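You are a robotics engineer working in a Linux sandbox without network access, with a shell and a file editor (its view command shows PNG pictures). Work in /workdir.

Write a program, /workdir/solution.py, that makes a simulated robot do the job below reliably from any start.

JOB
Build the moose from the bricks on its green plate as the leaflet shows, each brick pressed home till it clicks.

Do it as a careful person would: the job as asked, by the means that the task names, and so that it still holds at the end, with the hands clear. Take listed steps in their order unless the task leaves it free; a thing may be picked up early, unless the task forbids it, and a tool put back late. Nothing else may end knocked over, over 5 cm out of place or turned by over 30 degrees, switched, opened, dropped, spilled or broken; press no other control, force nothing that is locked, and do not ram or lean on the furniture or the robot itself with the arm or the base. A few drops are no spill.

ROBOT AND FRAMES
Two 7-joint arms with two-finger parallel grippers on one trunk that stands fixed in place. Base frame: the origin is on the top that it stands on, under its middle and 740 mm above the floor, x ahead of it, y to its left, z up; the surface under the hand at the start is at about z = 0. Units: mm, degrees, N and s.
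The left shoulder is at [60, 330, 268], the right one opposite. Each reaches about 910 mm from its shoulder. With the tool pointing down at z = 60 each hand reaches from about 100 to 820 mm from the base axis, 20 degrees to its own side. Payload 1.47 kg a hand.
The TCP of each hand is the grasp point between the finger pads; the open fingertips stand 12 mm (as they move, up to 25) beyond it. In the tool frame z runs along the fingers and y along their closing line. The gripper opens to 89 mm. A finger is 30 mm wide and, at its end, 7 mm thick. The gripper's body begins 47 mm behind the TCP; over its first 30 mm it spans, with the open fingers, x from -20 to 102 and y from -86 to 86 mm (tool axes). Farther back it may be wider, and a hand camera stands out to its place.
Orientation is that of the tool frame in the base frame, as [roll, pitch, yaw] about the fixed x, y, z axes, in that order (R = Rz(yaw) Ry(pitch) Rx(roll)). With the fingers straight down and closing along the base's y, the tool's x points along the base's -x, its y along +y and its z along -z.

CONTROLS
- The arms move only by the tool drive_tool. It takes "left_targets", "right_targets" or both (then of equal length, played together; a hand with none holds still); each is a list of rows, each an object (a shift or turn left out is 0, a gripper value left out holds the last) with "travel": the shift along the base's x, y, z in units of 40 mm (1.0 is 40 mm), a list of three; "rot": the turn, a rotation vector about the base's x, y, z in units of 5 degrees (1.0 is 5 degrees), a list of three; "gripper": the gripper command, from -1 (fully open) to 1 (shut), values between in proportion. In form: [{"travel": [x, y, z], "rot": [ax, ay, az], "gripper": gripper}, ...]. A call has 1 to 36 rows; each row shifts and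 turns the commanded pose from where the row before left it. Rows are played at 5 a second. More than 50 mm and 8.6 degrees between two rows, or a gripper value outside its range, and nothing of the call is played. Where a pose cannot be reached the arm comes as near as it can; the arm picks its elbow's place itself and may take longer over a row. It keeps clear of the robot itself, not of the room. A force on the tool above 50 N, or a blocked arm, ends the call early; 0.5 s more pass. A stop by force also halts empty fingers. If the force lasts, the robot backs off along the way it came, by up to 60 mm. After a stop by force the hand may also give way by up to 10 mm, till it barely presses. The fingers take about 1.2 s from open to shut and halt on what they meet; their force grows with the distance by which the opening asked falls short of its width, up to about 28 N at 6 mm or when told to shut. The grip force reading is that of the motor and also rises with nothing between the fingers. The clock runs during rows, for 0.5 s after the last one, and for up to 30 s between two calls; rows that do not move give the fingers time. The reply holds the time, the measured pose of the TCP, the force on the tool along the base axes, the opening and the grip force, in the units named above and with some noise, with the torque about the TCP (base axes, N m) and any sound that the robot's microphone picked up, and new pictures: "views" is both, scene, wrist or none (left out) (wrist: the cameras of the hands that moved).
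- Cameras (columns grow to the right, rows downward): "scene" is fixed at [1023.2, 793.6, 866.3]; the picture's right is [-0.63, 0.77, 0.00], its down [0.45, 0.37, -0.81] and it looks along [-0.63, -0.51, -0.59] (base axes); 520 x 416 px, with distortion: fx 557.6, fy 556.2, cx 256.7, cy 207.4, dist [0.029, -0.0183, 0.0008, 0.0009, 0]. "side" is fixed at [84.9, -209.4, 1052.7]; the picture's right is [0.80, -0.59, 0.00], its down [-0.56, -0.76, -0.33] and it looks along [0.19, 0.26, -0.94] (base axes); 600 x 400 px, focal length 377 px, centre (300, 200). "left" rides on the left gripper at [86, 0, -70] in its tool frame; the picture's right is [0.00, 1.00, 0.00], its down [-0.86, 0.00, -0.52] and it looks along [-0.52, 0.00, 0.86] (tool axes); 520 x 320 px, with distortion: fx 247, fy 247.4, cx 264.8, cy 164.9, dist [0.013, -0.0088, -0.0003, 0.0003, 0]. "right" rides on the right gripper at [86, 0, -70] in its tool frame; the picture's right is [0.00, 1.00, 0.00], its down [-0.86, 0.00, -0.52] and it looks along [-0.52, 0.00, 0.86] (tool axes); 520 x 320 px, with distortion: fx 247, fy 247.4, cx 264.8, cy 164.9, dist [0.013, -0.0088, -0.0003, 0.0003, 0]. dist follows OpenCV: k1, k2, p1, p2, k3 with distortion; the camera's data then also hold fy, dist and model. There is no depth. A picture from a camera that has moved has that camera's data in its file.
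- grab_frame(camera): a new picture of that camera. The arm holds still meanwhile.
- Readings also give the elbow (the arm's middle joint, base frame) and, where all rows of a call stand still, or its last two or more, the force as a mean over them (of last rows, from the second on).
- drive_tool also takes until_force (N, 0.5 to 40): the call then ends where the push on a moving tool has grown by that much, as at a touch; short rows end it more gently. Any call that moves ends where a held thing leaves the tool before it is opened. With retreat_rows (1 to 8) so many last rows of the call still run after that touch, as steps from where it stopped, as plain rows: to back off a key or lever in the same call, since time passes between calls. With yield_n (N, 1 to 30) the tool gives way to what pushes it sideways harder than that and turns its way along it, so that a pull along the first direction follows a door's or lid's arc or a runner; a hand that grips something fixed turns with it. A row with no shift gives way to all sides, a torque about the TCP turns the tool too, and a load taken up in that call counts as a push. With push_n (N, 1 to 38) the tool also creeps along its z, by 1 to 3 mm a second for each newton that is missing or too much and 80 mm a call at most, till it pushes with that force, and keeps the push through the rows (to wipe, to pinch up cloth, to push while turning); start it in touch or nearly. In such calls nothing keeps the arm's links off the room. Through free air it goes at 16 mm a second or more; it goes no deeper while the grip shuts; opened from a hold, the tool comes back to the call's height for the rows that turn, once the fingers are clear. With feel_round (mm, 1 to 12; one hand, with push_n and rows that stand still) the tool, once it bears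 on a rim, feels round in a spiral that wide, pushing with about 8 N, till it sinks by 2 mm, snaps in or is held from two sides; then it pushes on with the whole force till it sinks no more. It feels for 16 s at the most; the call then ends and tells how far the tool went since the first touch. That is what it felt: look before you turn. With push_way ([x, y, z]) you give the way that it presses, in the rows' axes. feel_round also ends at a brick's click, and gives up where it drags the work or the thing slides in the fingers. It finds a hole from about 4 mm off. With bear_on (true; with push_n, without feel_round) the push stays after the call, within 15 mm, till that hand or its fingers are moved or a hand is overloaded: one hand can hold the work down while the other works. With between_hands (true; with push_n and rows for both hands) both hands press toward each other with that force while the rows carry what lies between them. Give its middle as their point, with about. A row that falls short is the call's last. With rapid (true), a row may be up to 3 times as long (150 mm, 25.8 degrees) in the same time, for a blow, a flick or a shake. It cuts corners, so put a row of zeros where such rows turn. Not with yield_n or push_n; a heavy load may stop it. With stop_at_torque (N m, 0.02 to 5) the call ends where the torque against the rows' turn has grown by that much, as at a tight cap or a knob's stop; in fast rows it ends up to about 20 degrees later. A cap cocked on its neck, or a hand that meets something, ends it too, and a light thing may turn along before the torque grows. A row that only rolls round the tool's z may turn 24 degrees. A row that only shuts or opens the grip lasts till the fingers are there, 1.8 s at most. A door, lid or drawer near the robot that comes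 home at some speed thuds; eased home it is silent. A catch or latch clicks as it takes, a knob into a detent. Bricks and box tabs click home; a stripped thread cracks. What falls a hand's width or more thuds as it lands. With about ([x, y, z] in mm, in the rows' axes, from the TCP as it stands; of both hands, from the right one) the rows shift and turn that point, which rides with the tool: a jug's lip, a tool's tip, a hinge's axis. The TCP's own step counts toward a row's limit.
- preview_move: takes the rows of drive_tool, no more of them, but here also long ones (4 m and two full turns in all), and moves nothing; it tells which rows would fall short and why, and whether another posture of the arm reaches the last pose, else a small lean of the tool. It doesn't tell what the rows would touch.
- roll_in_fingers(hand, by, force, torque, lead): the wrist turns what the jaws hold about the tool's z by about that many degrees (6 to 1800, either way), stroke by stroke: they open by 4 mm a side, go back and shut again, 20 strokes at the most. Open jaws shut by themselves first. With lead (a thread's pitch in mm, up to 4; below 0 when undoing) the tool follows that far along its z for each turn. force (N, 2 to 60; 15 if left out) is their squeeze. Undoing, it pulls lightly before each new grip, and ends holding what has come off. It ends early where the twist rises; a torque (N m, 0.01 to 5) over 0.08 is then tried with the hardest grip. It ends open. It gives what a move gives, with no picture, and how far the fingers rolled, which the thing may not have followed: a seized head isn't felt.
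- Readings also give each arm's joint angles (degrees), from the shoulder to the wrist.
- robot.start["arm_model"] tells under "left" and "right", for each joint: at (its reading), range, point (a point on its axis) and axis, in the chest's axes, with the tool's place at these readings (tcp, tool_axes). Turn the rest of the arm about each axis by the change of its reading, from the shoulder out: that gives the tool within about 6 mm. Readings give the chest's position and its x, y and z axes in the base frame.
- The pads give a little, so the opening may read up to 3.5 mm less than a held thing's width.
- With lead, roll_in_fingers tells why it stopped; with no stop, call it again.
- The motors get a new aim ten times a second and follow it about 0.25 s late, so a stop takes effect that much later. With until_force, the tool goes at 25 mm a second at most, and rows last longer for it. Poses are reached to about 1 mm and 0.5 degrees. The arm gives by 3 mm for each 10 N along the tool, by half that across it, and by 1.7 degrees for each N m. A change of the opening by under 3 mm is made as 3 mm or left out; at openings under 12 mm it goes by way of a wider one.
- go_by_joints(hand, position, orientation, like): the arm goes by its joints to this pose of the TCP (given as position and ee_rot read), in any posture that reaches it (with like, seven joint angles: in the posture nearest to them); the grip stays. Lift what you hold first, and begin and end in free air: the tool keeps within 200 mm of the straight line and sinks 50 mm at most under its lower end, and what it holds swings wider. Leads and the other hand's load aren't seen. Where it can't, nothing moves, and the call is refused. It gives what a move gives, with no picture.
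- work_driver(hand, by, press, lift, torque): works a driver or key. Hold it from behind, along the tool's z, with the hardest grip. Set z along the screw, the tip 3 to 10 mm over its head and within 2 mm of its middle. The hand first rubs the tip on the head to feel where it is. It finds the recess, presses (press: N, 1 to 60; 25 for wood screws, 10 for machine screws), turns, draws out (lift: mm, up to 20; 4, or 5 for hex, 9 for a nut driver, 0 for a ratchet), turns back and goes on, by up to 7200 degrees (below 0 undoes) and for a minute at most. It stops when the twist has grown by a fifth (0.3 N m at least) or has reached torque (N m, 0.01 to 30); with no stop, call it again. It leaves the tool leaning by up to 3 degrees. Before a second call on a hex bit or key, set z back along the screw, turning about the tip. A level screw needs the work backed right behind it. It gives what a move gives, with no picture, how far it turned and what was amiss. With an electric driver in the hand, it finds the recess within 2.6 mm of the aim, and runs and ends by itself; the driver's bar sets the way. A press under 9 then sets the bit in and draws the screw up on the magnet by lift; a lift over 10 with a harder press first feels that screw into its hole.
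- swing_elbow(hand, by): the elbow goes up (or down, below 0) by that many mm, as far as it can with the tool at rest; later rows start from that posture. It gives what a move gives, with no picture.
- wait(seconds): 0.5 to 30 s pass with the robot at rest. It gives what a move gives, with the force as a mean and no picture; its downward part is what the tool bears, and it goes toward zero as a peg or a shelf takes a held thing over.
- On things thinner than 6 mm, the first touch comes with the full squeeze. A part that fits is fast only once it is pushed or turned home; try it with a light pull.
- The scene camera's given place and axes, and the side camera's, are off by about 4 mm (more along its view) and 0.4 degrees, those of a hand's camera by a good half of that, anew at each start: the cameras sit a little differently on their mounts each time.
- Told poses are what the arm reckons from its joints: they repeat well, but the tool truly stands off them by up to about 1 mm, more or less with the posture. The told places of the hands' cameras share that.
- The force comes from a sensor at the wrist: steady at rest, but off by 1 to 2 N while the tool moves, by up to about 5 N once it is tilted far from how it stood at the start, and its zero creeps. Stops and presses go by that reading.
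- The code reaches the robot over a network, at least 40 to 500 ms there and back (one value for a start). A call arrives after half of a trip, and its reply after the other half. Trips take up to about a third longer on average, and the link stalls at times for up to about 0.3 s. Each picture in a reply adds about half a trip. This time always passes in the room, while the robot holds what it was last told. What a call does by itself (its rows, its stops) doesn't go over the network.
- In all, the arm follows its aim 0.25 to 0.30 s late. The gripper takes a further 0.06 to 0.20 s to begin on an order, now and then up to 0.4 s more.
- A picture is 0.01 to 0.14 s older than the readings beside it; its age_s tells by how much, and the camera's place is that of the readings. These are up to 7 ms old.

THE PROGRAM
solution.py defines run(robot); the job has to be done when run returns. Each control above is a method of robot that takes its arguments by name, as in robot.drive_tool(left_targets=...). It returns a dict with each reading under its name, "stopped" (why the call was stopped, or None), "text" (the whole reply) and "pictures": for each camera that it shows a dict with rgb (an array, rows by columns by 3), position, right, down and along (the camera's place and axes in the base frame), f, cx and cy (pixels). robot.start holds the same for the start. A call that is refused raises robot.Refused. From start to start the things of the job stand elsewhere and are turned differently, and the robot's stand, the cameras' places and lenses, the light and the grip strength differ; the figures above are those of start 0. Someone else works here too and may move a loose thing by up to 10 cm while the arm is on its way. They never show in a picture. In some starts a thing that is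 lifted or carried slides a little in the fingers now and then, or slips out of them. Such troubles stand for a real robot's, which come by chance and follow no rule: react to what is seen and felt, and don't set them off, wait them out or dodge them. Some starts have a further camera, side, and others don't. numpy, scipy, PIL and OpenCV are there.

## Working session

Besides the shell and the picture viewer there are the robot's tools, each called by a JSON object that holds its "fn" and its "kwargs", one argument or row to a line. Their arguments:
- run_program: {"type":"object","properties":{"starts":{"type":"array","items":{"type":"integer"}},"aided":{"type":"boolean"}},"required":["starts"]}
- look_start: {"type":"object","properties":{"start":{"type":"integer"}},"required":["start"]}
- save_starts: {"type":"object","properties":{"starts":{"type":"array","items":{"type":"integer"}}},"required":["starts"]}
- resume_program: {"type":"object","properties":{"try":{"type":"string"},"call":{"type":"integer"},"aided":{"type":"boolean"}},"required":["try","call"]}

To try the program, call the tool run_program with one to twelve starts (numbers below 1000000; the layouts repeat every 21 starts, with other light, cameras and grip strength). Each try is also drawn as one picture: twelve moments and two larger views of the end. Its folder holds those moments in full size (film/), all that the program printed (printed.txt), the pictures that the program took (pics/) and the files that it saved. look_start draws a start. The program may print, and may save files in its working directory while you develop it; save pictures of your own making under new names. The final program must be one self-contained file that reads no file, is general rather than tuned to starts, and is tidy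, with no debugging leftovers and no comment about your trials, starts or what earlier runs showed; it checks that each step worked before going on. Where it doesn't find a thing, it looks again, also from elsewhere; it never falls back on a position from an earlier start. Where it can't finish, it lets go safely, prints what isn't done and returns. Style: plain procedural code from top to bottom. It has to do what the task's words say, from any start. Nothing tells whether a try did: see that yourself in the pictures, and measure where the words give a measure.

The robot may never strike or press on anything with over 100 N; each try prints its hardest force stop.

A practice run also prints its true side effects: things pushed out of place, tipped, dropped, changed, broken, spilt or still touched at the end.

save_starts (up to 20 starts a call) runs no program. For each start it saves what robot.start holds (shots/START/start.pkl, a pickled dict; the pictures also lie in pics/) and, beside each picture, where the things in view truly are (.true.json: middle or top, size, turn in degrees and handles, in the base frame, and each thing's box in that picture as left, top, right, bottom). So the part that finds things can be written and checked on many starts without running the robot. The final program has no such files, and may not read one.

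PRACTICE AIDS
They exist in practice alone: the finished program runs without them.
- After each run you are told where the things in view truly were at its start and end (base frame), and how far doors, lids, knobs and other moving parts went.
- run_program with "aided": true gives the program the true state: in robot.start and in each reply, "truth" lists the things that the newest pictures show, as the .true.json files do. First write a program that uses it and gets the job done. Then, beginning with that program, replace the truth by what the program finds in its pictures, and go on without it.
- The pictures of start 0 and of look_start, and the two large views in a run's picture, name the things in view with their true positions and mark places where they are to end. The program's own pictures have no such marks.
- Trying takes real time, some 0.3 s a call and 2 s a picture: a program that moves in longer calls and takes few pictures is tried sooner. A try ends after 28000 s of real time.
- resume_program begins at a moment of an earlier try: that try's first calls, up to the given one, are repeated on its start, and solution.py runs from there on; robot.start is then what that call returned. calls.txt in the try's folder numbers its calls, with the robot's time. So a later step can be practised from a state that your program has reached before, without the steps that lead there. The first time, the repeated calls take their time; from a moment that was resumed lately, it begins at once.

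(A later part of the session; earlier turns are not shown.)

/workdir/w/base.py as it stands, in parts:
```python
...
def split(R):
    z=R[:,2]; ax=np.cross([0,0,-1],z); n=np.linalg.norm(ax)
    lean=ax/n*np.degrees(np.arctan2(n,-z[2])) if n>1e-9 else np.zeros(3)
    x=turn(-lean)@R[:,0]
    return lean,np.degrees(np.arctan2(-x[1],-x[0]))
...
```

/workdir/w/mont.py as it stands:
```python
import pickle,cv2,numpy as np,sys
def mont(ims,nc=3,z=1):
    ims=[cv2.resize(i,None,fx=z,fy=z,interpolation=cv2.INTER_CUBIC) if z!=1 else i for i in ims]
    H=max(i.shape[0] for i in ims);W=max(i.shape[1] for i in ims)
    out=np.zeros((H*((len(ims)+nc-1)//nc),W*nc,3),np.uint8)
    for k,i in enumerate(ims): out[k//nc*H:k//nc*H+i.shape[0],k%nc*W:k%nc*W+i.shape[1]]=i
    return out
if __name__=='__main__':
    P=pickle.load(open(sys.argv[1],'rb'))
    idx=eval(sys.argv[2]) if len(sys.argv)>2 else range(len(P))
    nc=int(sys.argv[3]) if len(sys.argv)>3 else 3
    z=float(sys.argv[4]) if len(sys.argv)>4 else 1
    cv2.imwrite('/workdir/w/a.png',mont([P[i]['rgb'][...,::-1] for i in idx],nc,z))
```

View /workdir/start0/pics/000_scene.png

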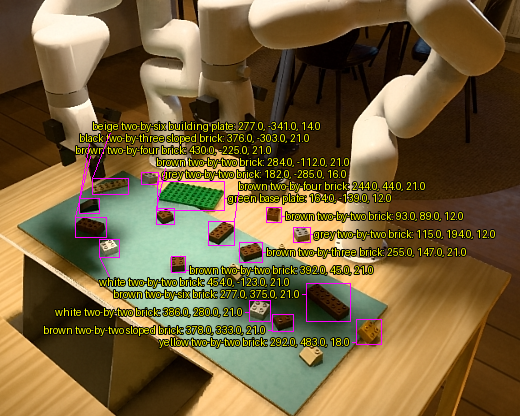

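```bash
cd /workdir; python3 w/mont.py runs/009_start1/p.pkl "range(0,12)" 3 1; ls runs/009_start1; ls runs/009_start1/film | head -20
```

```text
calls.txt
film
film.png
p.pkl
pics
printed.txt
solution.py
00_0s.png
01_9s.png
02_9s.png
03_14s.png
04_23s.png
05_23s.png
06_29s.png
07_29s.png
08_36s.png
09_42s.png
10_42s.png
11_42s.png
```

View /workdir/w/a.png

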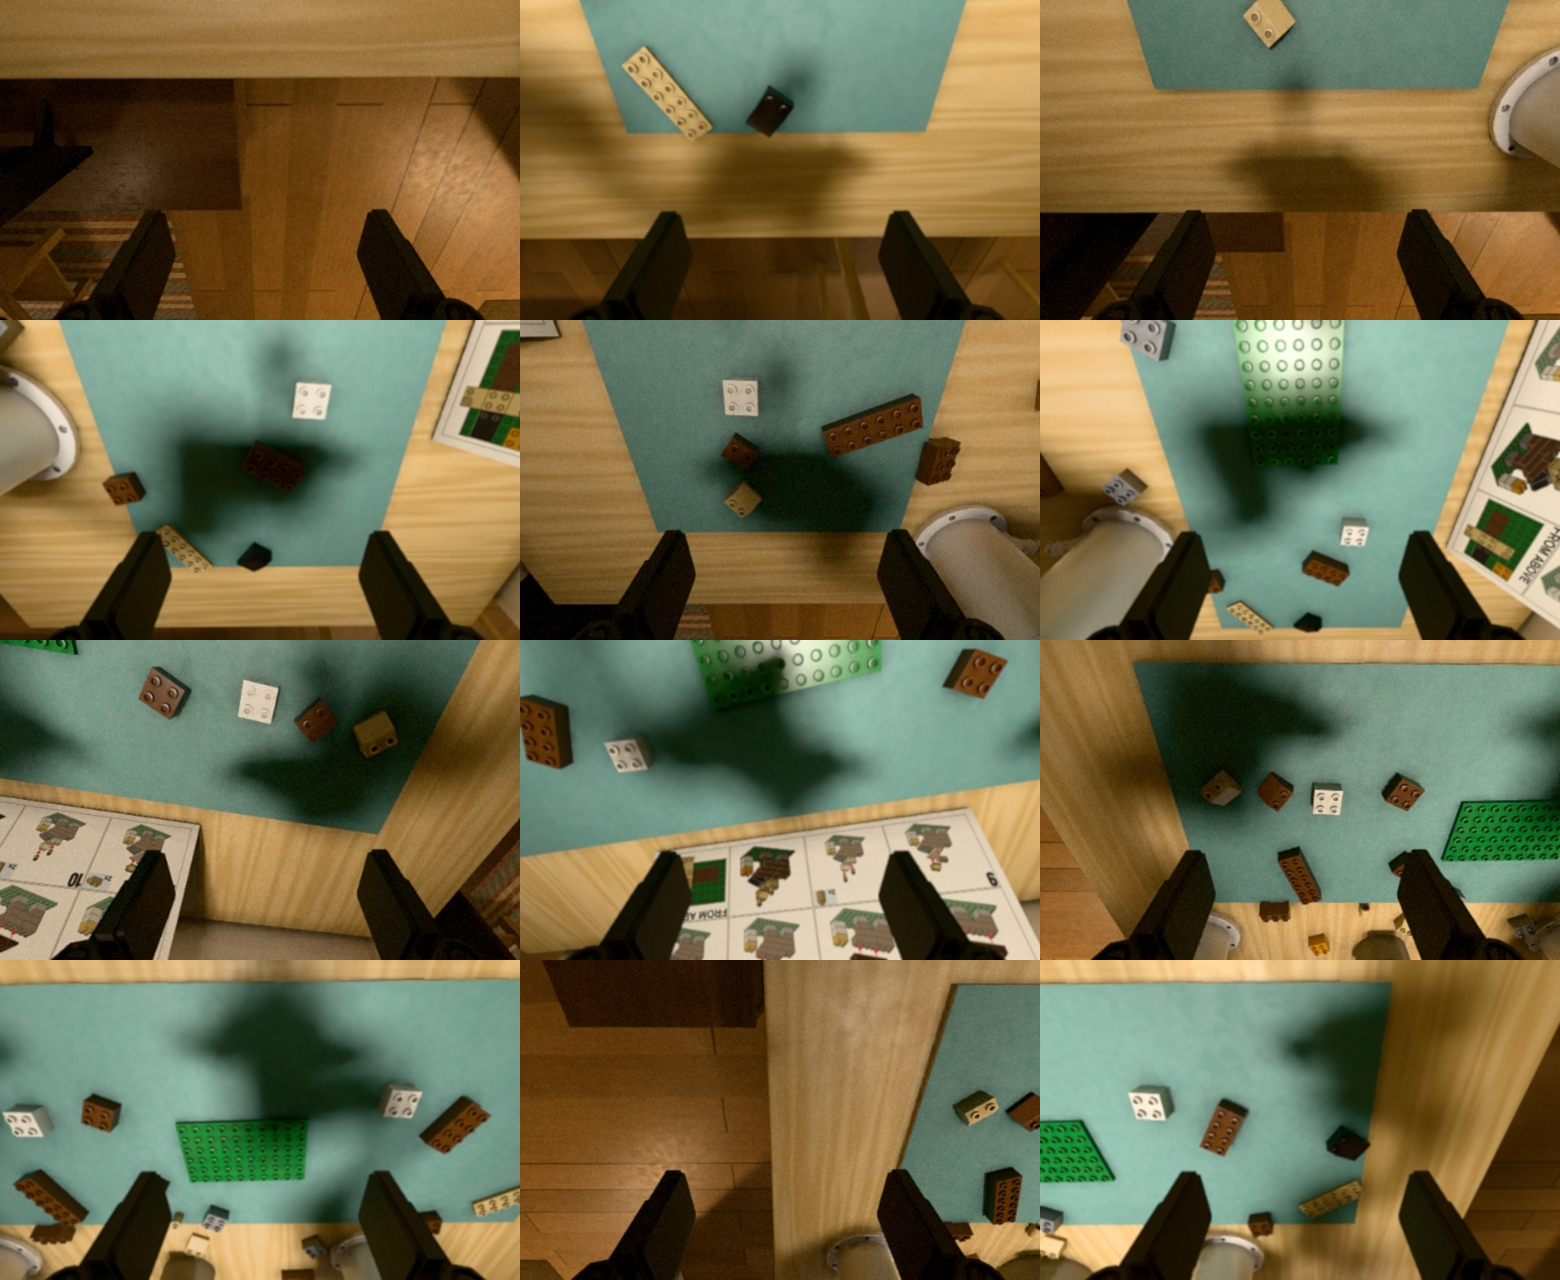

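```bash
cd /workdir; python3 w/mont.py runs/009_start1/p.pkl "range(12,28)" 3 1
```

```text
(no output)
```

View /workdir/w/a.png

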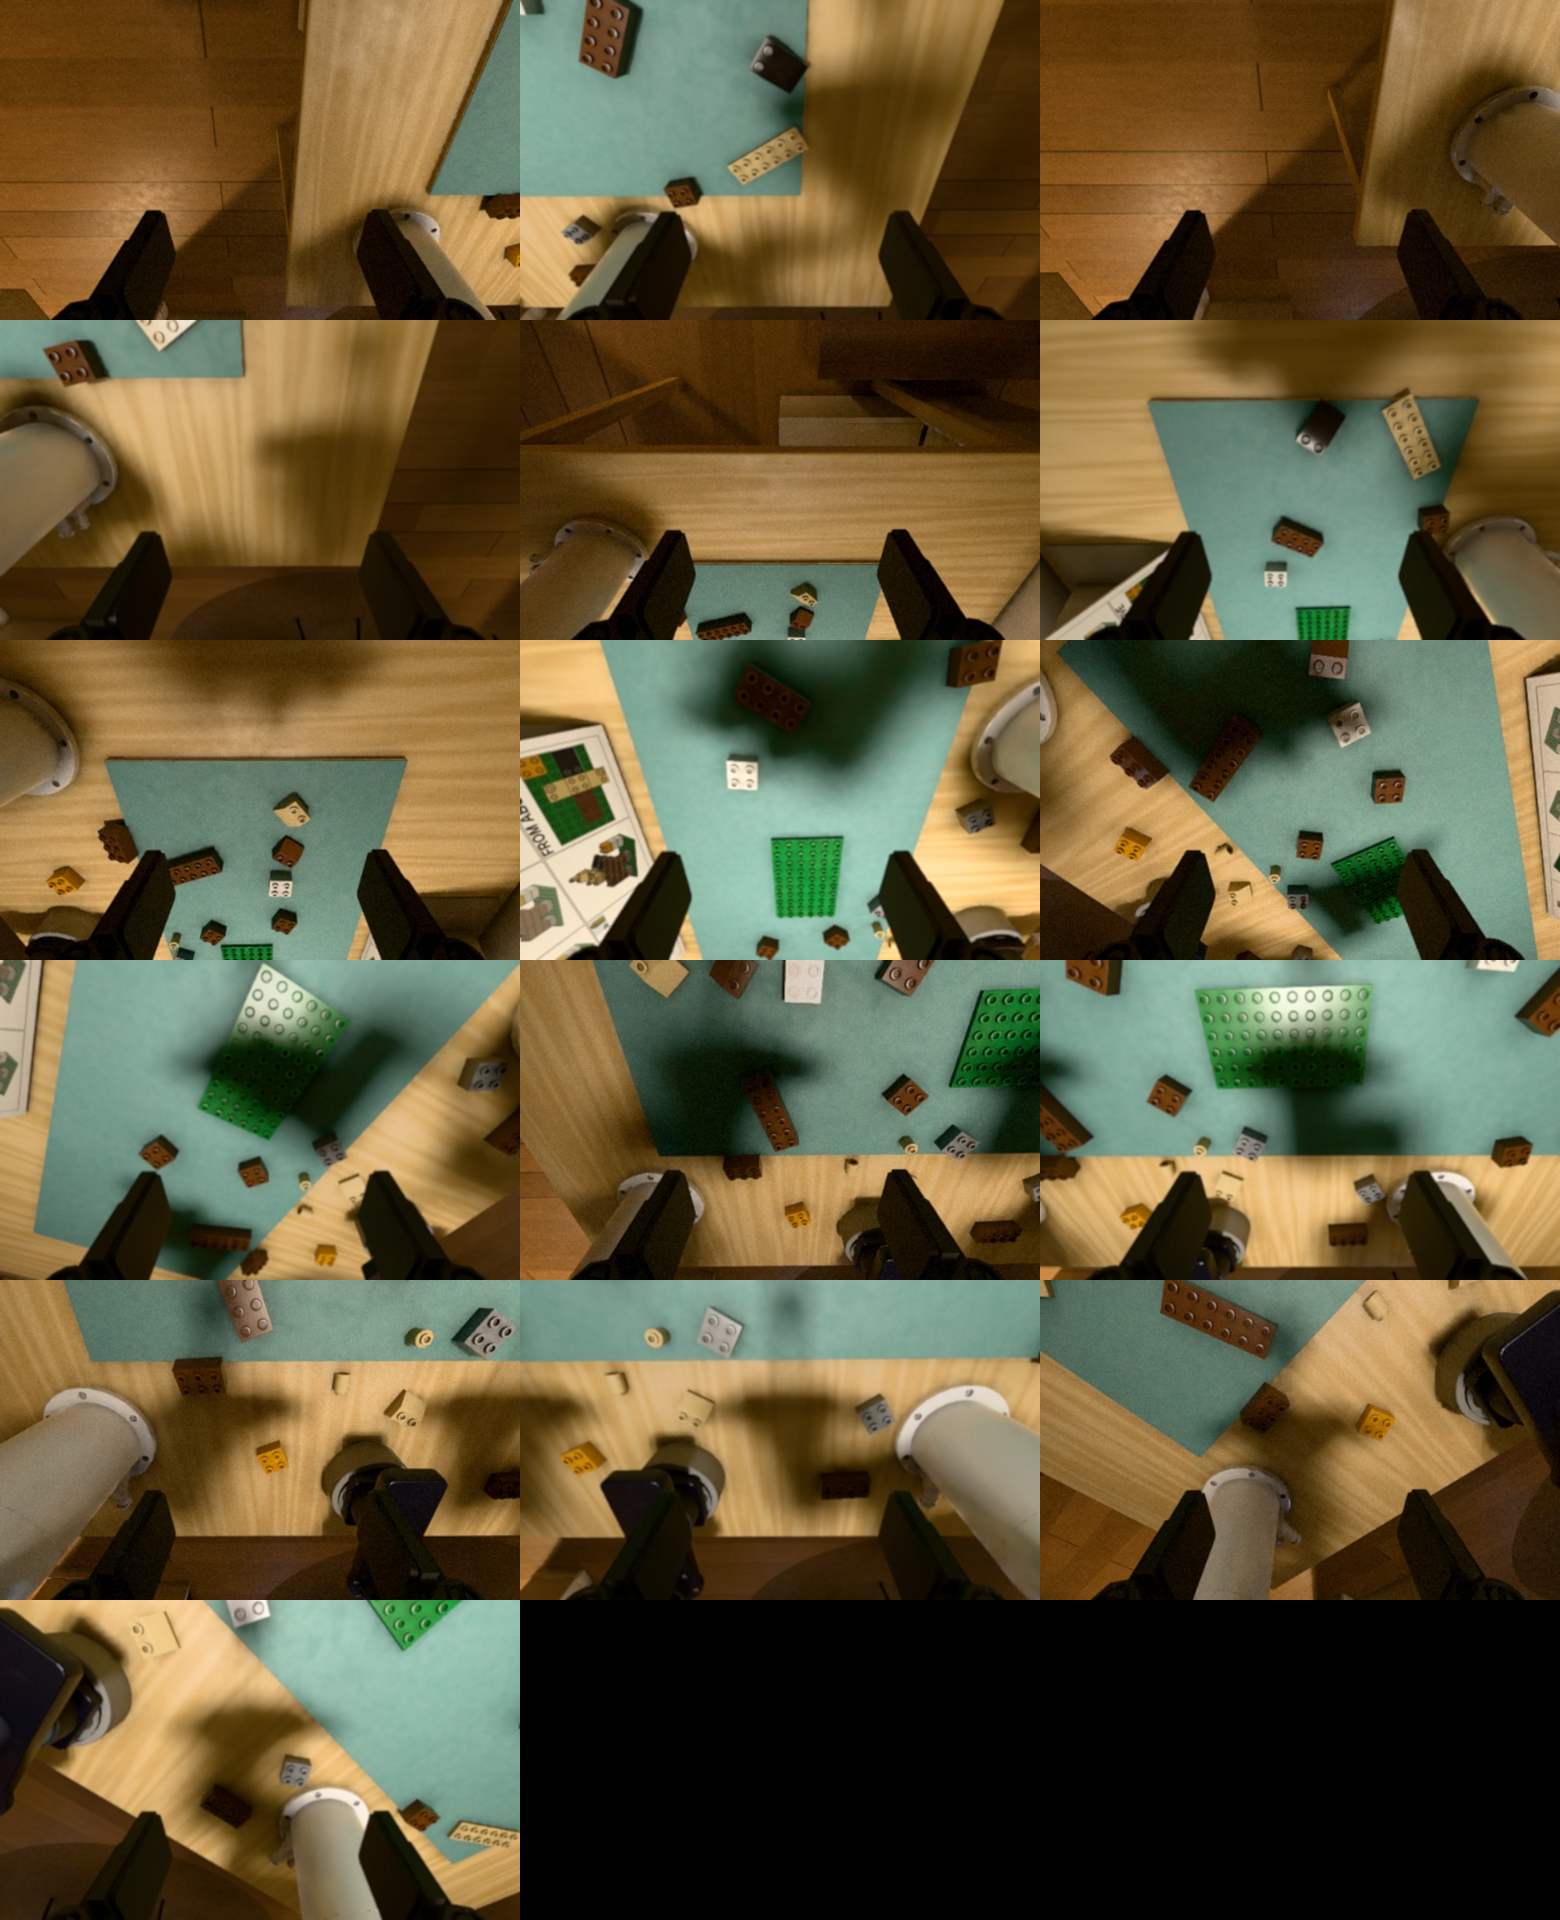

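```bash
cd /workdir; python3 - <<'E'
import pickle,sys,cv2,numpy as np
sys.path.insert(0,'w')
from mont import mont
P=pickle.load(open('runs/005_start2/p.pkl','rb'))
print(len(P),[ (np.round(p['tcp'][0]).tolist()) for p in P] if 'tcp' in P[0] else P[0].keys())
cv2.imwrite('w/a.png',mont([p['rgb'][...,::-1] for p in P[:12]],3,1))
E
```

```text
15 dict_keys(['position', 'right', 'down', 'along', 'f', 'cx', 'cy', 'fy', 'dist', 'model', 'age_s', 'rgb'])
```

View /workdir/w/a.png

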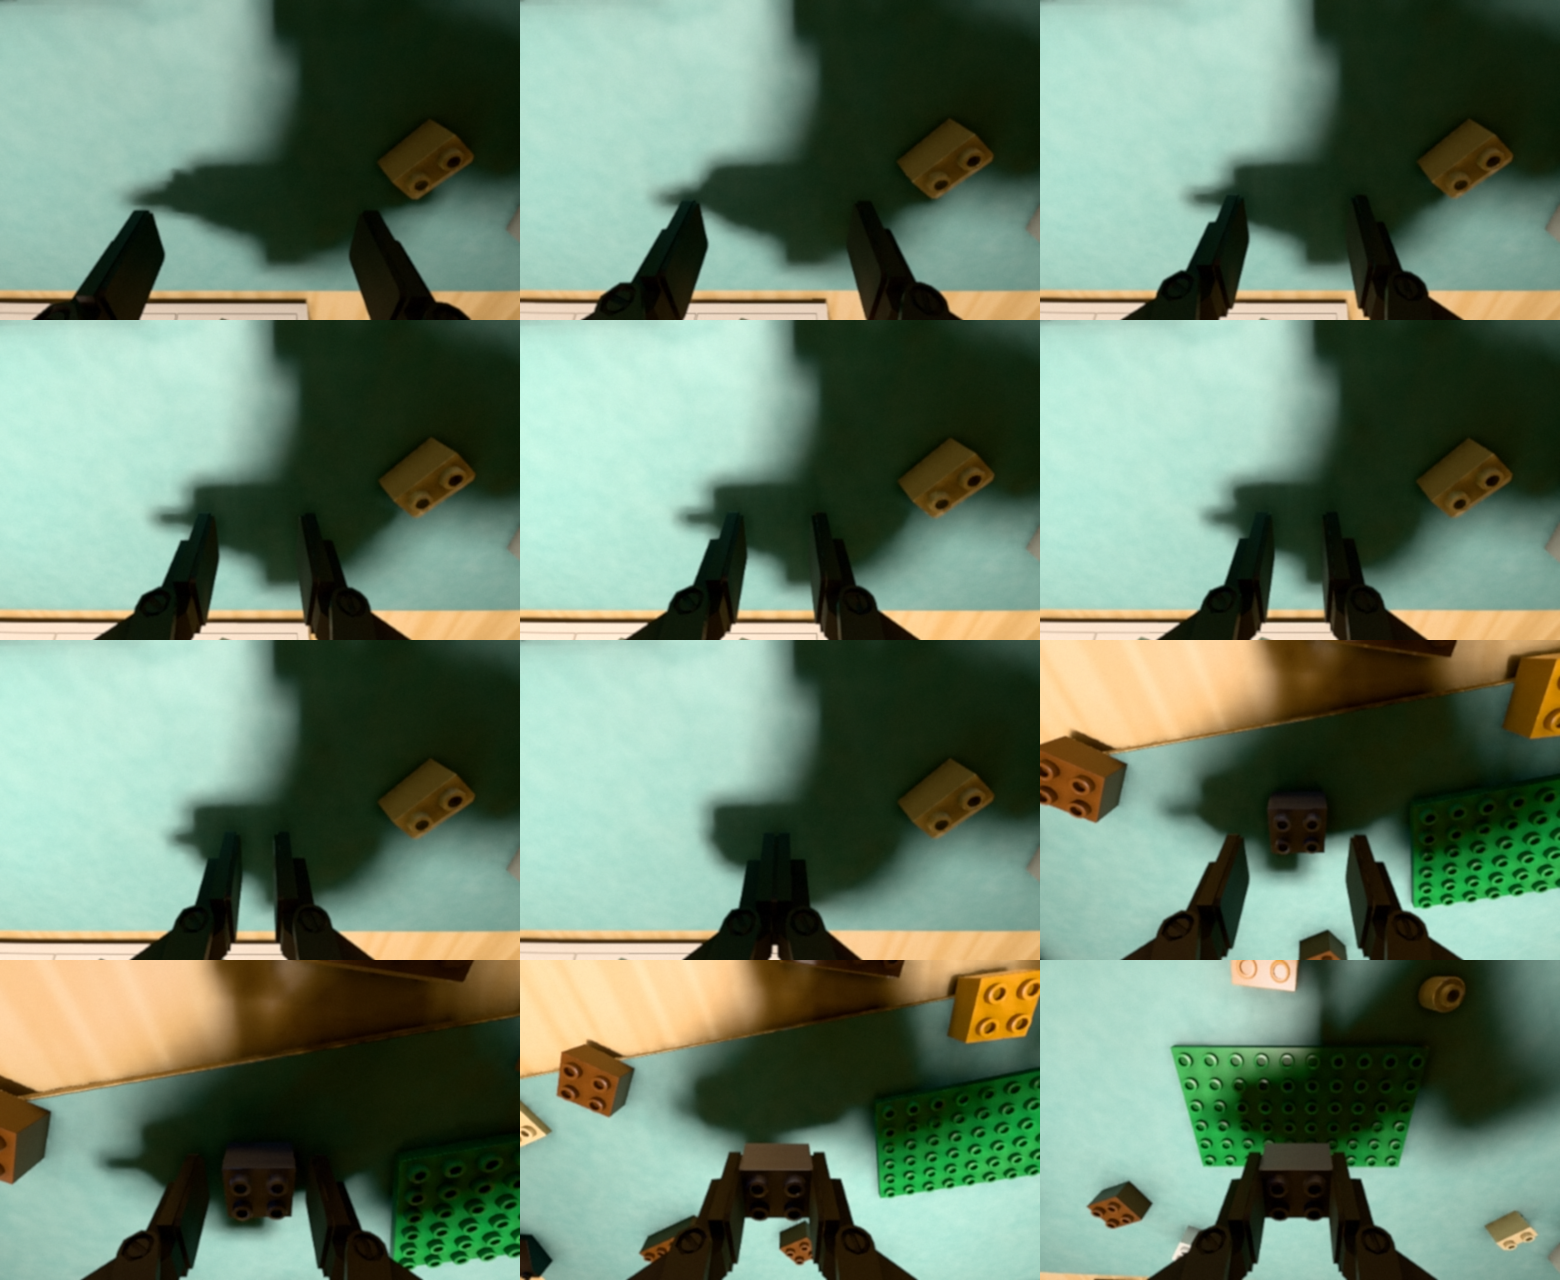

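```bash
cd /workdir; cat > w/t_noise.py <<'E'
import pickle,sys,cv2,numpy as np
sys.path.insert(0,'w')
from mont import mont
for s,d in [(0,9),(1,9),(2,9),(5,9),(7,9),(13,10),(17,10)]:
    P=pickle.load(open(f'runs/{d:03d}_start{s}/p.pkl','rb'))
    for i in (22,23):
        im=P[i]['rgb'].astype(np.float32)
        g=cv2.GaussianBlur(im,(0,0),0.7)
        gx=cv2.Sobel(g,-1,1,0)/8; gy=cv2.Sobel(g,-1,0,1)/8
        m=np.hypot(gx,gy); b=cv2.GaussianBlur(im,(0,0),2)
        out=[]
        for lo,hi in [(0,8),(8,16),(16,32),(32,64),(64,100),(100,150),(150,200),(200,256)]:
            k=(b[...,1]>=lo)&(b[...,1]<hi)
            out.append(np.percentile(m[...,1][k],30) if k.sum()>200 else np.nan)
        print(s,i,np.round(out,2),np.round(P[i]['dist'],3),round(P[i]['f'],1), np.round(np.corrcoef(np.clip(gx[...,0],-2,2).ravel(),np.clip(gx[...,1],-2,2).ravel())[0,1],2))
E
python3 w/t_noise.py
```

```text
0 22 [0.58 1.06 0.54 1.   2.9  1.52 0.82 0.68] [ 0.013 -0.009 -0.     0.     0.   ] 247.0 0.89
0 23 [0.58 0.86 0.44 1.05 2.75 1.23 0.67 0.54] [ 0.013 -0.009 -0.     0.     0.   ] 247.0 0.9
1 22 [0.76 0.94 0.88 1.51 1.37 1.21 1.08 1.06] [ 0.013 -0.009 -0.     0.     0.   ] 247.0 0.87
1 23 [0.55 0.87 0.39 0.93 3.51 2.32 0.64 1.69] [ 0.013 -0.009 -0.     0.     0.   ] 247.0 0.92
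2 22 [0.5  0.43 0.35 1.07 2.46 1.3  0.68 1.22] [ 0.013 -0.009 -0.     0.     0.   ] 247.0 0.9
2 23 [0.69 1.18 0.7  0.94 2.99 2.88 1.11 0.93] [ 0.013 -0.009 -0.     0.     0.   ] 247.0 0.87
5 22 [0.6  1.32 0.6  0.74 2.11 2.27 1.1  0.92] [ 0.013 -0.009 -0.     0.     0.   ] 247.0 0.86
5 23 [0.48 1.01 0.36 0.7  2.78 2.84 0.84 0.65] [ 0.013 -0.009 -0.     0.     0.   ] 247.0 0.89
7 22 [0.54 0.81 0.34 0.76 2.78 1.82 0.87 0.87] [ 0.013 -0.009 -0.     0.     0.   ] 247.0 0.9
7 23 [0.75 1.23 0.84 1.03 2.32 2.87 1.25 0.99] [ 0.013 -0.009 -0.     0.     0.   ] 247.0 0.88
13 22 [0.53 0.52 0.39 1.09 1.75 1.05 0.7   nan] [ 0.013 -0.009 -0.     0.     0.   ] 247.0 0.92
13 23 [0.65 0.78 0.61 1.19 2.42 1.57 0.9  1.18] [ 0.013 -0.009 -0.     0.     0.   ] 247.0 0.92
17 22 [0.67 0.98 0.49 0.95 2.84 3.03 0.95 0.68] [ 0.013 -0.009 -0.     0.     0.   ] 247.0 0.9
17 23 [0.7  1.28 0.71 0.92 1.76 1.47 1.19 0.78] [ 0.013 -0.009 -0.     0.     0.   ] 247.0 0.9
```

```bash
cd /workdir; python3 - <<'E'
import pickle,numpy as np
d=pickle.load(open('shots/0/start.pkl','rb'))
print(d.keys())
print(d['arm_model'])
print(d['text'][:3000])
P=pickle.load(open('runs/009_start0/p.pkl','rb'))
print({k:v for k,v in P[0].items() if k!='rgb'})
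E
cat w/geo.py | head -40
```

```text
dict_keys(['stopped', 'text', 'clock', 'left_position', 'left_ee_rot', 'left_contact_force', 'left_torque', 'left_grip_width', 'left_gripper_force', 'left_joint angles', 'left_elbow', 'right_position', 'right_ee_rot', 'right_contact_force', 'right_torque', 'right_grip_width', 'right_gripper_force', 'right_joint angles', 'right_elbow', 'chest position', 'chest axes', 'pictures', 'arm_model'])
{'left': {'at': [59.18, -31.53, -22.42, 124.08, -11.66, 85.48, -139.24], 'range': [[-175.0, 175.0], [-116.0, 118.0], [-175.0, 175.0], [-3.0, 181.0], [-175.0, 175.0], [-95.0, 178.0], [-175.0, 175.0]], 'point': [[60.0, 330.0, 0.0], [60.0, 330.0, 0.0], [-18.5, 461.6, 249.8], [19.9, 436.3, 275.2], [293.3, 221.5, 324.4], [293.3, 221.5, 324.4], [351.1, 172.0, 227.6]], 'axis': [[0.0, 0.0, -1.0], [0.8588, 0.5124, 0.0], [0.268, -0.4491, -0.8523], [0.6273, 0.7528, -0.1994], [-0.7558, 0.6503, 0.0771], [0.6523, 0.7579, 0.0021], [-0.0026, -0.0005, 1.0]], 'slides': [False, False, False, False, False, False, False], 'tcp': [351.5, 172.1, 77.8], 'tool_axes': [[-1.0, -0.0008, -0.0026], [-0.0008, 1.0, 0.0005], [0.0026, 0.0005, -1.0]]}, 'right': {'at': [22.35, -0.17, 4.89, 111.76, 0.02, 68.47, -152.73], 'range': [[-175.0, 175.0], [-116.0, 118.0], [-175.0, 175.0], [-3.0, 181.0], [-175.0, 175.0], [-95.0, 178.0], [-175.0, 175.0]], 'point': [[60.0, -330.0, 0.0], [60.0, -330.0, 0.0], [59.2, -330.3, 293.0], [105.9, -306.3, 293.2], [414.4, -147.5, 239.3], [414.4, -147.5, 239.3], [481.9, -112.7, 142.2]], 'axis': [[0.0, 0.0, 1.0], [-0.3802, 0.9249, 0.0], [-0.0028, -0.0012, 1.0], [-0.4577, 0.8891, -0.0003], [0.8268, 0.4256, -0.3679], [-0.4576, 0.8891, 0.0001], [-0.0008, -0.0003, -1.0]], 'slides': [False, False, False, False, False, False, False], 'tcp': [481.7, -112.8, -7.6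], 'tool_axes': [[-1.0, 0.0007, 0.0008], [0.0007, 1.0, -0.0003], [-0.0008, -0.0003, -1.0]]}}
clock: 0.0
left_position: [351.5, 172.2, 345.7]
left_ee_rot: [180.0, 0.1, 180.0]
left_contact_force: [0.0, 0.0, 0.0]
left_torque: [0.0, 0.0, 0.0]
left_grip_width: 88.7
left_gripper_force: 0.0
left_joint angles: [59.2, -31.5, -22.4, 124.1, -11.7, 85.5, -139.2]
left_elbow: [20.0, 436.1, 542.9]
right_position: [481.6, -112.8, 260.3]
right_ee_rot: [-180.0, 0.0, 180.0]
right_contact_force: [0.0, 0.0, 0.0]
right_torque: [0.0, 0.0, 0.0]
right_grip_width: 88.7
right_gripper_force: 0.2
right_joint angles: [22.3, -0.2, 4.9, 111.8, 0.0, 68.5, -152.7]
right_elbow: [106.0, -306.0, 561.1]
chest position: [-0.2, -0.1, 267.8]
chest axes: [[1.0, 0.0, 0.0], [0.0, 1.0, 0.0], [0.0, 0.0, 1.0]]
{'position': array([329.4, 435.5, 271.5]), 'right': array([-1.    , -0.0027,  0.0019]), 'down': array([-0.0013,  0.8577,  0.5143]), 'along': array([-0.0031,  0.5143, -0.8576]), 'f': 247.0, 'cx': 264.8, 'cy': 164.9, 'fy': 247.4, 'dist': array([ 0.013 , -0.0088, -0.0003,  0.0003,  0.    ]), 'model': 'radial', 'age_s': 0.03, 'hand': 'left', 'tcp': (array([329.4, 520.1, 200. ]), array([[ 3.49063015e-03, -9.99993908e-01,  1.21846473e-05],
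       [-9.99987815e-01, -3.49065142e-03, -3.49063015e-03],
       [ 3.49065142e-03,  1.22731686e-16, -9.99993908e-01]])), 'q': {'left': [-27.1, -25.9, -7.6, 146.3, -3.7, 59.6, -121.9], 'right': [-27.2, -26.0, -7.3, 146.3, -3.7, 59.6, -121.8]}, 'width': 88.7}
import pickle,sys,numpy as np,cv2
sys.path.insert(0,'w'); from cam import *; from mont import mont
from scipy.spatial.transform import Rotation as Rot
ims=[]
for s,c,h in [(18,'scene','left'),(12,'scene','left'),(2,'scene','left'),(3,'scene','right'),(0,'scene','right'),(15,'scene','left')]:
    d=pickle.load(open(f'shots/{s}/start.pkl','rb')); p=d['pictures'][c]
    R=Rot.from_euler('xyz',d[h+'_ee_rot'],degrees=True).as_matrix(); t=np.array(d[h+'_position'])
    u=proj(p,t+R@[10,0,-80]); z=3.0; hw=95
    M=np.array([[z,0,-z*(u[0]-hw)],[0,z,-z*(u[1]-hw)]])
    im=cv2.warpAffine(((p['rgb'][...,::-1]/255.)**.5*255).astype(np.uint8),M,(int(2*hw*z),int(2*hw*z)),flags=cv2.INTER_CUBIC)
    def poly(X,col):
        q=proj(p,np.array(X)@R.T+t)@M[:,:2].T+M[:,2]; cv2.polylines(im,[np.round(q).astype(np.int32)],False,col,1,cv2.LINE_AA)
    for zz in (0,-50,-100,-150):
        poly([[-100,0,zz],[100,0,zz]],(0,0,255)); poly([[0,-100,zz],[0,100,zz]],(0,255,0))
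        for k in (-100,-50,50,100):
            poly([[k,0,zz-4],[k,0,zz+4]],(0,0,255));poly([[0,k,zz-4],[0,k,zz+4]],(0,255,0))
    poly([[86,0,-70],[0,0,12]],(255,255,0))
    ims.append(im)
cv2.imwrite('w/a.png',mont(ims,3))
```

```bash
cd /workdir; cat > w/vis.py <<'E'
import cv2
import numpy as np
from scipy import fft
from scipy.spatial.transform import Rotation

PITCH, HIGH, THIN = 16.0, 19.2, 6.4
STUD_HIGH, STUD_R, HOLE_R, LIP, PLAY = 4.2, 4.75, 3.0, 3.5, 0.1
MAT = 9.0
X, Y, Z = np.eye(3)
SIDE = {'left': 1, 'right': -1}

def turn(vector):
    return Rotation.from_rotvec(vector, degrees=True).as_matrix()

def turn_of(matrix):
    return Rotation.from_matrix(matrix).as_rotvec(degrees=True)

def pose(place=(0, 0, 0), rotation=np.eye(3)):
    frame = np.eye(4)
    frame[:3, :3], frame[:3, 3] = rotation, place
    return frame

def apply(frame, points):
    return points @ frame[:3, :3].T + frame[:3, 3]

def unit(vectors):
    return vectors / (np.linalg.norm(vectors, axis=-1, keepdims=True) + 1e-9)

def box(frame, low, high):
    low, high = np.array(low, float), np.array(high, float)
    return frame @ pose((low + high) / 2), (high - low) / 2

def rod(start, end, radius):
    axis = unit(end - start)
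    across = unit(np.cross(axis, X if abs(axis[0]) < 0.9 else Y))
    frame = pose(start, np.c_[across, np.cross(axis, across), axis])
    return box(frame, (-radius, -radius, 0), (radius, radius, np.linalg.norm(end - start)))

def first_hit(eye, rays, boxes):
    nearest = np.full(len(rays), np.inf)
    for frame, half in boxes:
        origin = (eye - frame[:3, 3]) @ frame[:3, :3]
        slope = 1 / (frame[:3, :3].T @ rays.T + 1e-12)
        middle, spread = -origin[:, None] * slope, half[:, None] * np.abs(slope)
        enter, leave = (middle - spread).max(0), (middle + spread).min(0)
        nearest = np.where((enter < leave) & (enter > 0), np.minimum(nearest, enter), nearest)
    return nearest

OUTER, INNER, LIMB = 0, 1, 2

def line_edge(start, end, first, second, kind=OUTER, tag=0):
    start, end = np.array(start, float), np.array(end, float)
    count = max(1, round(np.linalg.norm(end - start) / 2.5))
    return [np.r_[start + (end - start) * (k + 0.5) / count, unit(end - start), first, second, kind, tag] for k in range(count)]

def ring_edge(middle, radius, face, outward, kind, tag):
    count = round(2 * np.pi * radius / 2.5)
    spokes = [turn(Z * 360 * k / count) @ X for k in range(count)]
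    return [np.r_[middle + radius * s, np.cross(Z, s), face, outward * s, kind, tag] for s in spokes]

def barrel_edges(middle, radius, height, tag):
    edges = []
    for angle in range(0, 360, 15):
        foot = middle + radius * turn(Z * angle) @ X
        edges += line_edge(foot, foot + Z * height, turn(Z * (angle - 7.5)) @ X, turn(Z * (angle + 7.5)) @ X, LIMB, tag)
    return edges

def make_shape(long, wide, height, sloped=False):
    a, b = long * PITCH / 2 - PLAY, wide * PITCH / 2 - PLAY
    edges = []
    if long == 1:
        edges += ring_edge(Z * height, a, Z, 1, OUTER, 0) + ring_edge(Z * 0, a, -Z, 1, OUTER, 1) + barrel_edges(Z * 0, a, height, 2)
    else:
        far_end = [(a, LIP), (PITCH - a, height)] if sloped else [(a, height)]
        outline = np.array([(x, 0, z) for x, z in [(-a, 0), (a, 0), *far_end, (-a, height)]])
        normals = unit(np.cross(Y, outline - np.roll(outline, -1, 0)) * -1)
        for k, corner in enumerate(outline):
            following = outline[(k + 1) % len(outline)]
            edges += line_edge(corner - b * Y, corner + b * Y, normals[k - 1], normals[k], tag=1 if corner[2]==0 else 0 if corner[2]==height and not (sloped and k==3) else 3 if k==3 else 8)
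            for side in (-Y, Y):
                edges += line_edge(corner + b * side, following + b * side, normals[k], side, tag=1 if k==0 else 2 if abs(normals[k][2])<.1 else 0)
    for i in range(1 if sloped else long):
        for j in range(wide):
            foot = np.array([(i - (long - 1) / 2) * PITCH, (j - (wide - 1) / 2) * PITCH, height])
            edges += ring_edge(foot + Z * STUD_HIGH, STUD_R, Z, 1, OUTER, 4)
            edges += ring_edge(foot + Z * STUD_HIGH, HOLE_R, Z, 0, OUTER, 5)
            edges += ring_edge(foot, STUD_R, Z, 1, INNER, 6)
    edges = np.array(edges)
    return {'edges': edges, 'half': np.array([a, b, height / 2]), 'height': height, 'sloped': sloped, 'long': long, 'wide': wide,
            'repeat': 360 if sloped else 0 if long == 1 else 90 if long == wide else 180}

SHAPES = {'2x2': make_shape(2, 2, HIGH), '2x3': make_shape(3, 2, HIGH), '2x4': make_shape(4, 2, HIGH), '2x6': make_shape(6, 2, HIGH),
          'flat': make_shape(6, 2, THIN), 'slope': make_shape(2, 2, HIGH, True), 'long slope': make_shape(3, 2, HIGH, True),
          'round': make_shape(1, 1, HIGH), 'plate': make_shape(10, 6, THIN)}

def facing(edges, eye):
    sight = eye[..., None, :] - edges[:, :3]
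    first, second = (sight * edges[:, 6:9]).sum(-1) > 0, (sight * edges[:, 9:12]).sum(-1) > 0
    return np.choose(edges[:, 12].astype(int), [first | second, first & second, first ^ second])

def finger_reach(width):
    return np.interp(width, [0, 16, 32, 40, 50, 70, 89], [24.3, 25.3, 24.7, 24.0, 22.8, 18.6, 12.1])

def hand_boxes(tool, width):
    tip, inner = finger_reach(width), width / 2
    boxes = [box(tool, (-38, -52, -150), (38, 52, -80)), box(tool, (-24, -52, -80), (24, 52, -47)), box(tool, (-58, -18, -115), (-30, 18, -72))]
    for flip in (0, 180):
        finger = tool @ pose(rotation=turn(Z * flip))
        boxes += [box(finger, (-15, inner, tip - 30), (15, inner + 8, tip)), box(finger, (-15, inner, tip - 60), (15, inner + 16, tip - 25)),
                  box(finger, (-18, inner, tip - 100), (18, inner + 42, tip - 55))]
    return boxes

def make_view(picture, hand, tool, width, blockers):
    f, cx, cy = picture['f'], picture['cx'], picture['cy']
    lens = np.array([[f, 0, cx], [0, picture.get('fy', f), cy], [0, 0, 1]])
    maps = cv2.initUndistortRectifyMap(lens, np.array(picture.get('dist', np.zeros(5)), float), None,
                                       np.array([[f, 0, cx], [0, f, cy], [0, 0, 1]]), picture['rgb'].shape[1::-1], cv2.CV_32FC1)
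    rgb = np.clip(cv2.remap(picture['rgb'].astype(np.float32), *maps, cv2.INTER_CUBIC, borderMode=cv2.BORDER_REPLICATE), 0, 255)
    smooth = cv2.GaussianBlur(rgb, (0, 0), 0.6) + 14
    gx, gy = (cv2.Scharr(np.log(smooth), -1, *way) / 32 for way in ((1, 0), (0, 1)))
    tensor = np.dstack([(gx * gx).mean(2), (gx * gy).mean(2), (gy * gy).mean(2)])
    inverse = cv2.GaussianBlur((smooth ** -2).mean(2), (0, 0), 1.5)
    grain = np.percentile((tensor[..., 0] + tensor[..., 2]) / inverse, 20)
    tensor /= (0.035 ** 2 + 10 * grain * inverse)[..., None]
    axes = Rotation.from_matrix(np.c_[picture['right'], picture['down'], picture['along']]).as_matrix()
    view = {'hand': hand, 'tool': tool, 'told': pose(picture['position'], axes), 'f': f, 'centre': np.array([cx, cy]), 'rgb': rgb, 'tensor': tensor}
    rows, columns = np.mgrid[1:rgb.shape[0]:2, 1:rgb.shape[1]:2]
    rays = np.c_[(columns.ravel() - cx) / f, (rows.ravel() - cy) / f, np.ones(rows.size)] @ axes.T
    depth = first_hit(view['told'][:3, 3], rays, hand_boxes(tool, width)[3:] + blockers).reshape(rows.shape)
    view['depth'] = cv2.resize(cv2.erode(np.minimum(depth, 1e4).astype(np.float32), np.ones((5, 5))), rgb.shape[1::-1], interpolation=cv2.INTER_NEAREST)
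    return view

MOUNT = {'left': np.eye(4), 'right': np.eye(4)}

def camera(view):
    return view['told'] @ MOUNT[view['hand']]

def project(view, points):
    frame = camera(view)
    local = (points - frame[:3, 3]) @ frame[:3, :3]
    depth = np.maximum(local[..., 2], 1e-3)
    pixels = view['centre'] + view['f'] * local[..., :2] / depth[..., None]
    rows, columns = view['depth'].shape
    inside = (np.abs(pixels - [columns / 2, rows / 2]) < [columns / 2 - 4, rows / 2 - 4]).all(-1)
    at = np.where(inside[..., None], pixels, 0).astype(int)
    return pixels, depth, inside & (depth < view['depth'][at[..., 1], at[..., 0]])

def sample(image, pixels):
    grid = np.clip(pixels, -1e4, 1e4).astype(np.float32).reshape(len(pixels), -1, 2)
    return cv2.remap(image, grid, None, cv2.INTER_LINEAR, borderMode=cv2.BORDER_REPLICATE).reshape(pixels.shape[:-1] + image.shape[2:])

def outline(view, edges, frame, boxes=()):
    eye = camera(view)[:3, 3]
    edges = edges[facing(edges, apply(np.linalg.inv(frame), eye))]
    points = apply(frame, edges[:, :3])
    pixels, depth, seen = project(view, points)
    seen &= first_hit(eye, points - eye, boxes) > 0.999
    along = project(view, points + 0.5 * edges[:, 3:6] @ frame[:3, :3].T)[0] - pixels
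    seen &= np.linalg.norm(along, axis=1) * depth / view['f'] > 0.15
    return points[seen], pixels[seen], unit(along[seen]) @ [[0, 1], [-1, 0]], depth[seen], edges[seen, 13]

def edge_strength(tensor, normals):
    nx, ny = normals[..., 0], normals[..., 1]
    return np.maximum(tensor[..., 0] * nx * nx + 2 * tensor[..., 1] * nx * ny + tensor[..., 2] * ny * ny, 0)

def agreement(view, pixels, normals):
    tensor = sample(view['tensor'], pixels)
    total = tensor[:, 0] + tensor[:, 2]
    return (2 * edge_strength(tensor, normals) - total) / (total + 1)

def edge_equations(view, edges, frame, reach, boxes=()):
    points, pixels, normals, depth, tag = outline(view, edges, frame, boxes)
    if len(points) < 10:
        return np.zeros((0, 6)), np.zeros(0), np.zeros(0)
    scale = view['f'] / depth
    window = np.maximum(reach * scale, 1.0)
    steps = np.arange(-int(2 * window.max()) - 1, int(2 * window.max()) + 1.1, 1.0)
    tensor = sample(view['tensor'], pixels[:, None] + steps[:, None] * normals[:, None])
    across = edge_strength(tensor, normals[:, None])
    size = np.sqrt(across)
    quality = np.maximum(2 * across - tensor[..., 0] - tensor[..., 2], 0) / (tensor[..., 0] + tensor[..., 2] + 1)
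    before, here, after = size[:, :-2], size[:, 1:-1], size[:, 2:]
    offset = steps[1:-1] + np.clip(0.5 * (after - before) / np.maximum(2 * here - before - after, 1e-6), -0.5, 0.5)
    merit = ((here >= before) & (here > after)) * quality[:, 1:-1] * np.exp(-0.5 * (offset / window[:, None]) ** 2)
    best = np.arange(len(points)), merit.argmax(1)
    eye = camera(view)
    push = np.c_[normals, -((pixels - view['centre']) * normals).sum(1) / view['f']] @ eye[:3, :3].T * scale[:, None]
    return np.c_[push, np.cross(points, push)], offset[best], merit[best] ** 2 / (merit.sum(1) + 1e-6) * WEIGHT[tag.astype(int)]

WEIGHT=np.array([1,1,1,1,.5,.5,.5,1,1.])

def about(frame):
    """maps a small motion (mm, degrees) about a frame's origin, in base axes, onto the twist about the base origin"""
    twist = np.eye(6)
    twist[:3, 3:] = np.cross(np.eye(3), frame[:3, 3])
    twist[:, 3:] *= np.pi / 180
    return twist

def nudged(frame, step):
    return pose(frame[:3, 3] + step[:3], turn(step[3:]) @ frame[:3, :3])

def difference(frame, other):
    return np.r_[frame[:3, 3] - other[:3, 3], turn_of(frame[:3, :3] @ other[:3, :3].T)]

def refine(views, edges, start, freedom, reaches=(3, 2, 2, 1.3, 1, 0.7, 0.7), boxes=lambda frame: ()):
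    frame, stiffness = start, 1 / np.array(freedom, float) ** 2
    for reach in reaches:
        slopes, offsets, weights = map(np.concatenate, zip(*[edge_equations(view, edges, frame, reach, boxes(frame)) for view in views]))
        slopes = slopes @ about(frame)
        weighted = slopes.T * weights / 2
        frame = nudged(frame, np.linalg.solve(weighted @ slopes + np.diag(stiffness), weighted @ offsets - stiffness * difference(frame, start)))
    return frame
E
cat > w/dev.py <<'E'
import pickle,sys,json,glob,cv2,numpy as np
sys.path.insert(0,'/workdir/w')
from mont import mont
import vis as V
from vis import *
def fixed_boxes():
    b=[box(pose(),(10,s*330-50,0),(110,s*330+50,330)) for s in (1,-1)]
    b+=[box(pose(),(-50,-50,0),(50,50,42)),box(pose(),(-115,-28,40),(70,28,97)),rod(np.array([0,0,90.]),np.array([-150,0,620.]),20)]
    return b
def load(s):
    P=pickle.load(open(f'/workdir/runs/{9 if s<12 else 10:03d}_start{s}/p.pkl','rb'))
    vs=[]
    for i,p in enumerate(P):
        o=P[i^1]; ot=pose(*o['tcp'])
        vs.append(make_view(p,p['hand'],pose(*p['tcp']),p['width'],fixed_boxes()+hand_boxes(ot,o['width'])+[box(ot,(35,-18,-115),(108,18,-62))]))
    return vs
NAME={'two-by-two brick':'2x2','two-by-three brick':'2x3','two-by-four brick':'2x4','two-by-six brick':'2x6','two-by-six building plate':'flat','two-by-two sloped brick':'slope','two-by-three sloped brick':'long slope','base plate':'plate'}
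def truth(s):
    th={}
    for f in glob.glob(f'/workdir/shots/{s}/pics/*.true.json'):
        for t in json.load(open(f))['things']: th[(t['name'],tuple(t['centre']))]=t
    out=[]
    for k,t in sorted(th.items()):
        c,n=t['name'].split(' ',1)
        if n not in NAME: continue
        sh=NAME[n]; h=(SHAPES[sh]['height']+STUD_HIGH)/2
        z=t['foot_top_z'][0] if t['tilt']==0 else t['centre'][2]-h
        out.append(dict(shape=sh,colour=c,tilt=t['tilt'],centre=np.array(t['centre']),pose=pose([*t['centre'][:2],z],turn(Z*t['yaw']))))
    return out
def crop(view,edges,frame,half=40,z=4,boxes=(),centre=None,gamma=.7):
    c=project(view,frame[:3,3]+Z*10 if centre is None else centre)[0]
    M=np.array([[z,0,-z*(c[0]-half)],[0,z,-z*(c[1]-half)]],float)
    im=cv2.warpAffine(((view['rgb'][...,::-1]/255)**gamma*255).astype(np.uint8),M,(int(2*half*z),)*2,flags=cv2.INTER_CUBIC)
    if edges is not None:
        for u in outline(view,edges,frame,boxes)[1]@M[:,:2].T+M[:,2]: cv2.circle(im,(int(round(u[0]*16)),int(round(u[1]*16))),14,(255,0,255),-1,cv2.LINE_AA,4)
    return im
def best_views(views,p,n=5):
    out=[]
    for v in views:
        px,d,ok=project(v,p+np.array([[0,0,0],[20,20,0],[20,-20,0],[-20,20,0],[-20,-20,0.]]))
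        if ok.mean()>.7: out.append((np.linalg.norm(camera(v)[:3,3]-p),v))
    return [v for d,v in sorted(out,key=lambda a:a[0])[:n]]
E
cat > w/t1.py <<'E'
from dev import *
vs=load(2); T=truth(2); ims=[]
for t in T:
    if t['shape']=='plate' or t['tilt']: continue
    e=SHAPES[t['shape']]['edges']
    for v in best_views(vs,t['pose'][:3,3],2):
        f=refine([v],e,t['pose'],[5,5,1,.1,.1,5])
        print(t['shape'],t['colour'],v['hand'],np.round(difference(f,t['pose']),1))
        ims+=[crop(v,None,f,32,4),crop(v,e,f,32,4)]
cv2.imwrite('/workdir/w/a.png',mont(ims[:48],8))
E
cd w; time python3 t1.py
```

```text
flat beige right [ 1.8  1.  -1.4 -0.  -0.   0.6]
flat beige right [-0.9 -2.5 -1.1  0.   0.   0.2]
long slope black right [-1.3 -0.3  0.   0.   0.  -0.8]
long slope black right [-2.3 -1.1 -0.6 -0.   0.   1.9]
2x4 brown right [-2.7 -1.3 -0.6  0.   0.   0.3]
2x4 brown right [-3.3 -0.3 -1.   0.   0.  -0. ]
2x4 brown right [ 1.2 -1.  -0.5  0.   0.   0.2]
2x4 brown right [-1.5  1.8 -0.6 -0.   0.   0.8]
2x6 brown left [ 3.4  1.1 -1.1  0.   0.  -0.3]
2x6 brown left [-3.8 -0.9  0.5  0.  -0.  -0.7]
2x2 brown right [ 1.3  2.5 -0.9  0.   0.  -0.4]
2x2 brown right [-3.2  0.4 -0.8  0.   0.  -1.2]
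2x2 brown left [-4.5 -1.8 -0.7  0.   0.  -0.4]
2x2 brown left [ 3.1  2.1 -0.8  0.  -0.  -1.7]
2x2 brown right [ 1.4 -2.3 -0.3 -0.  -0.  -1.4]
2x2 brown right [-0.3  1.4 -0.7 -0.  -0.   0. ]
slope brown left [ 3.4  1.1 -0.5  0.  -0.   0.8]
slope brown left [-4.1 -2.4 -0.6 -0.  -0.  -0.1]
2x2 grey left [ 1.4  4.3 -0.1 -0.  -0.   0.4]
2x2 grey left [ 0.3  0.8 -0.  -0.  -0.   0.5]
2x2 grey right [-1.  -2.3 -0.6 -0.   0.   0.2]
2x2 grey right [-1.6  0.4 -0.3 -0.  -0.   0.6]
2x2 white left [ 3.7  0.8  0.3  0.  -0.  -0.3]
2x2 white left [-4.  -2.5  0.2 -0.  -0.  -0.5]
2x2 white right [-2.1 -0.3 -0.4  0.   0.  -0.3]
2x2 white right [ 0.  -2.8 -0.2  0.  -0.  -0.2]
2x2 yellow left [-3.   2.9 -0.9 -0.   0.  -0.7]
2x2 yellow right [-1.5 -0.4 -1.   0.   0.   0.5]
real	0m1.847s
user	0m1.782s
sys	0m0.242s
```

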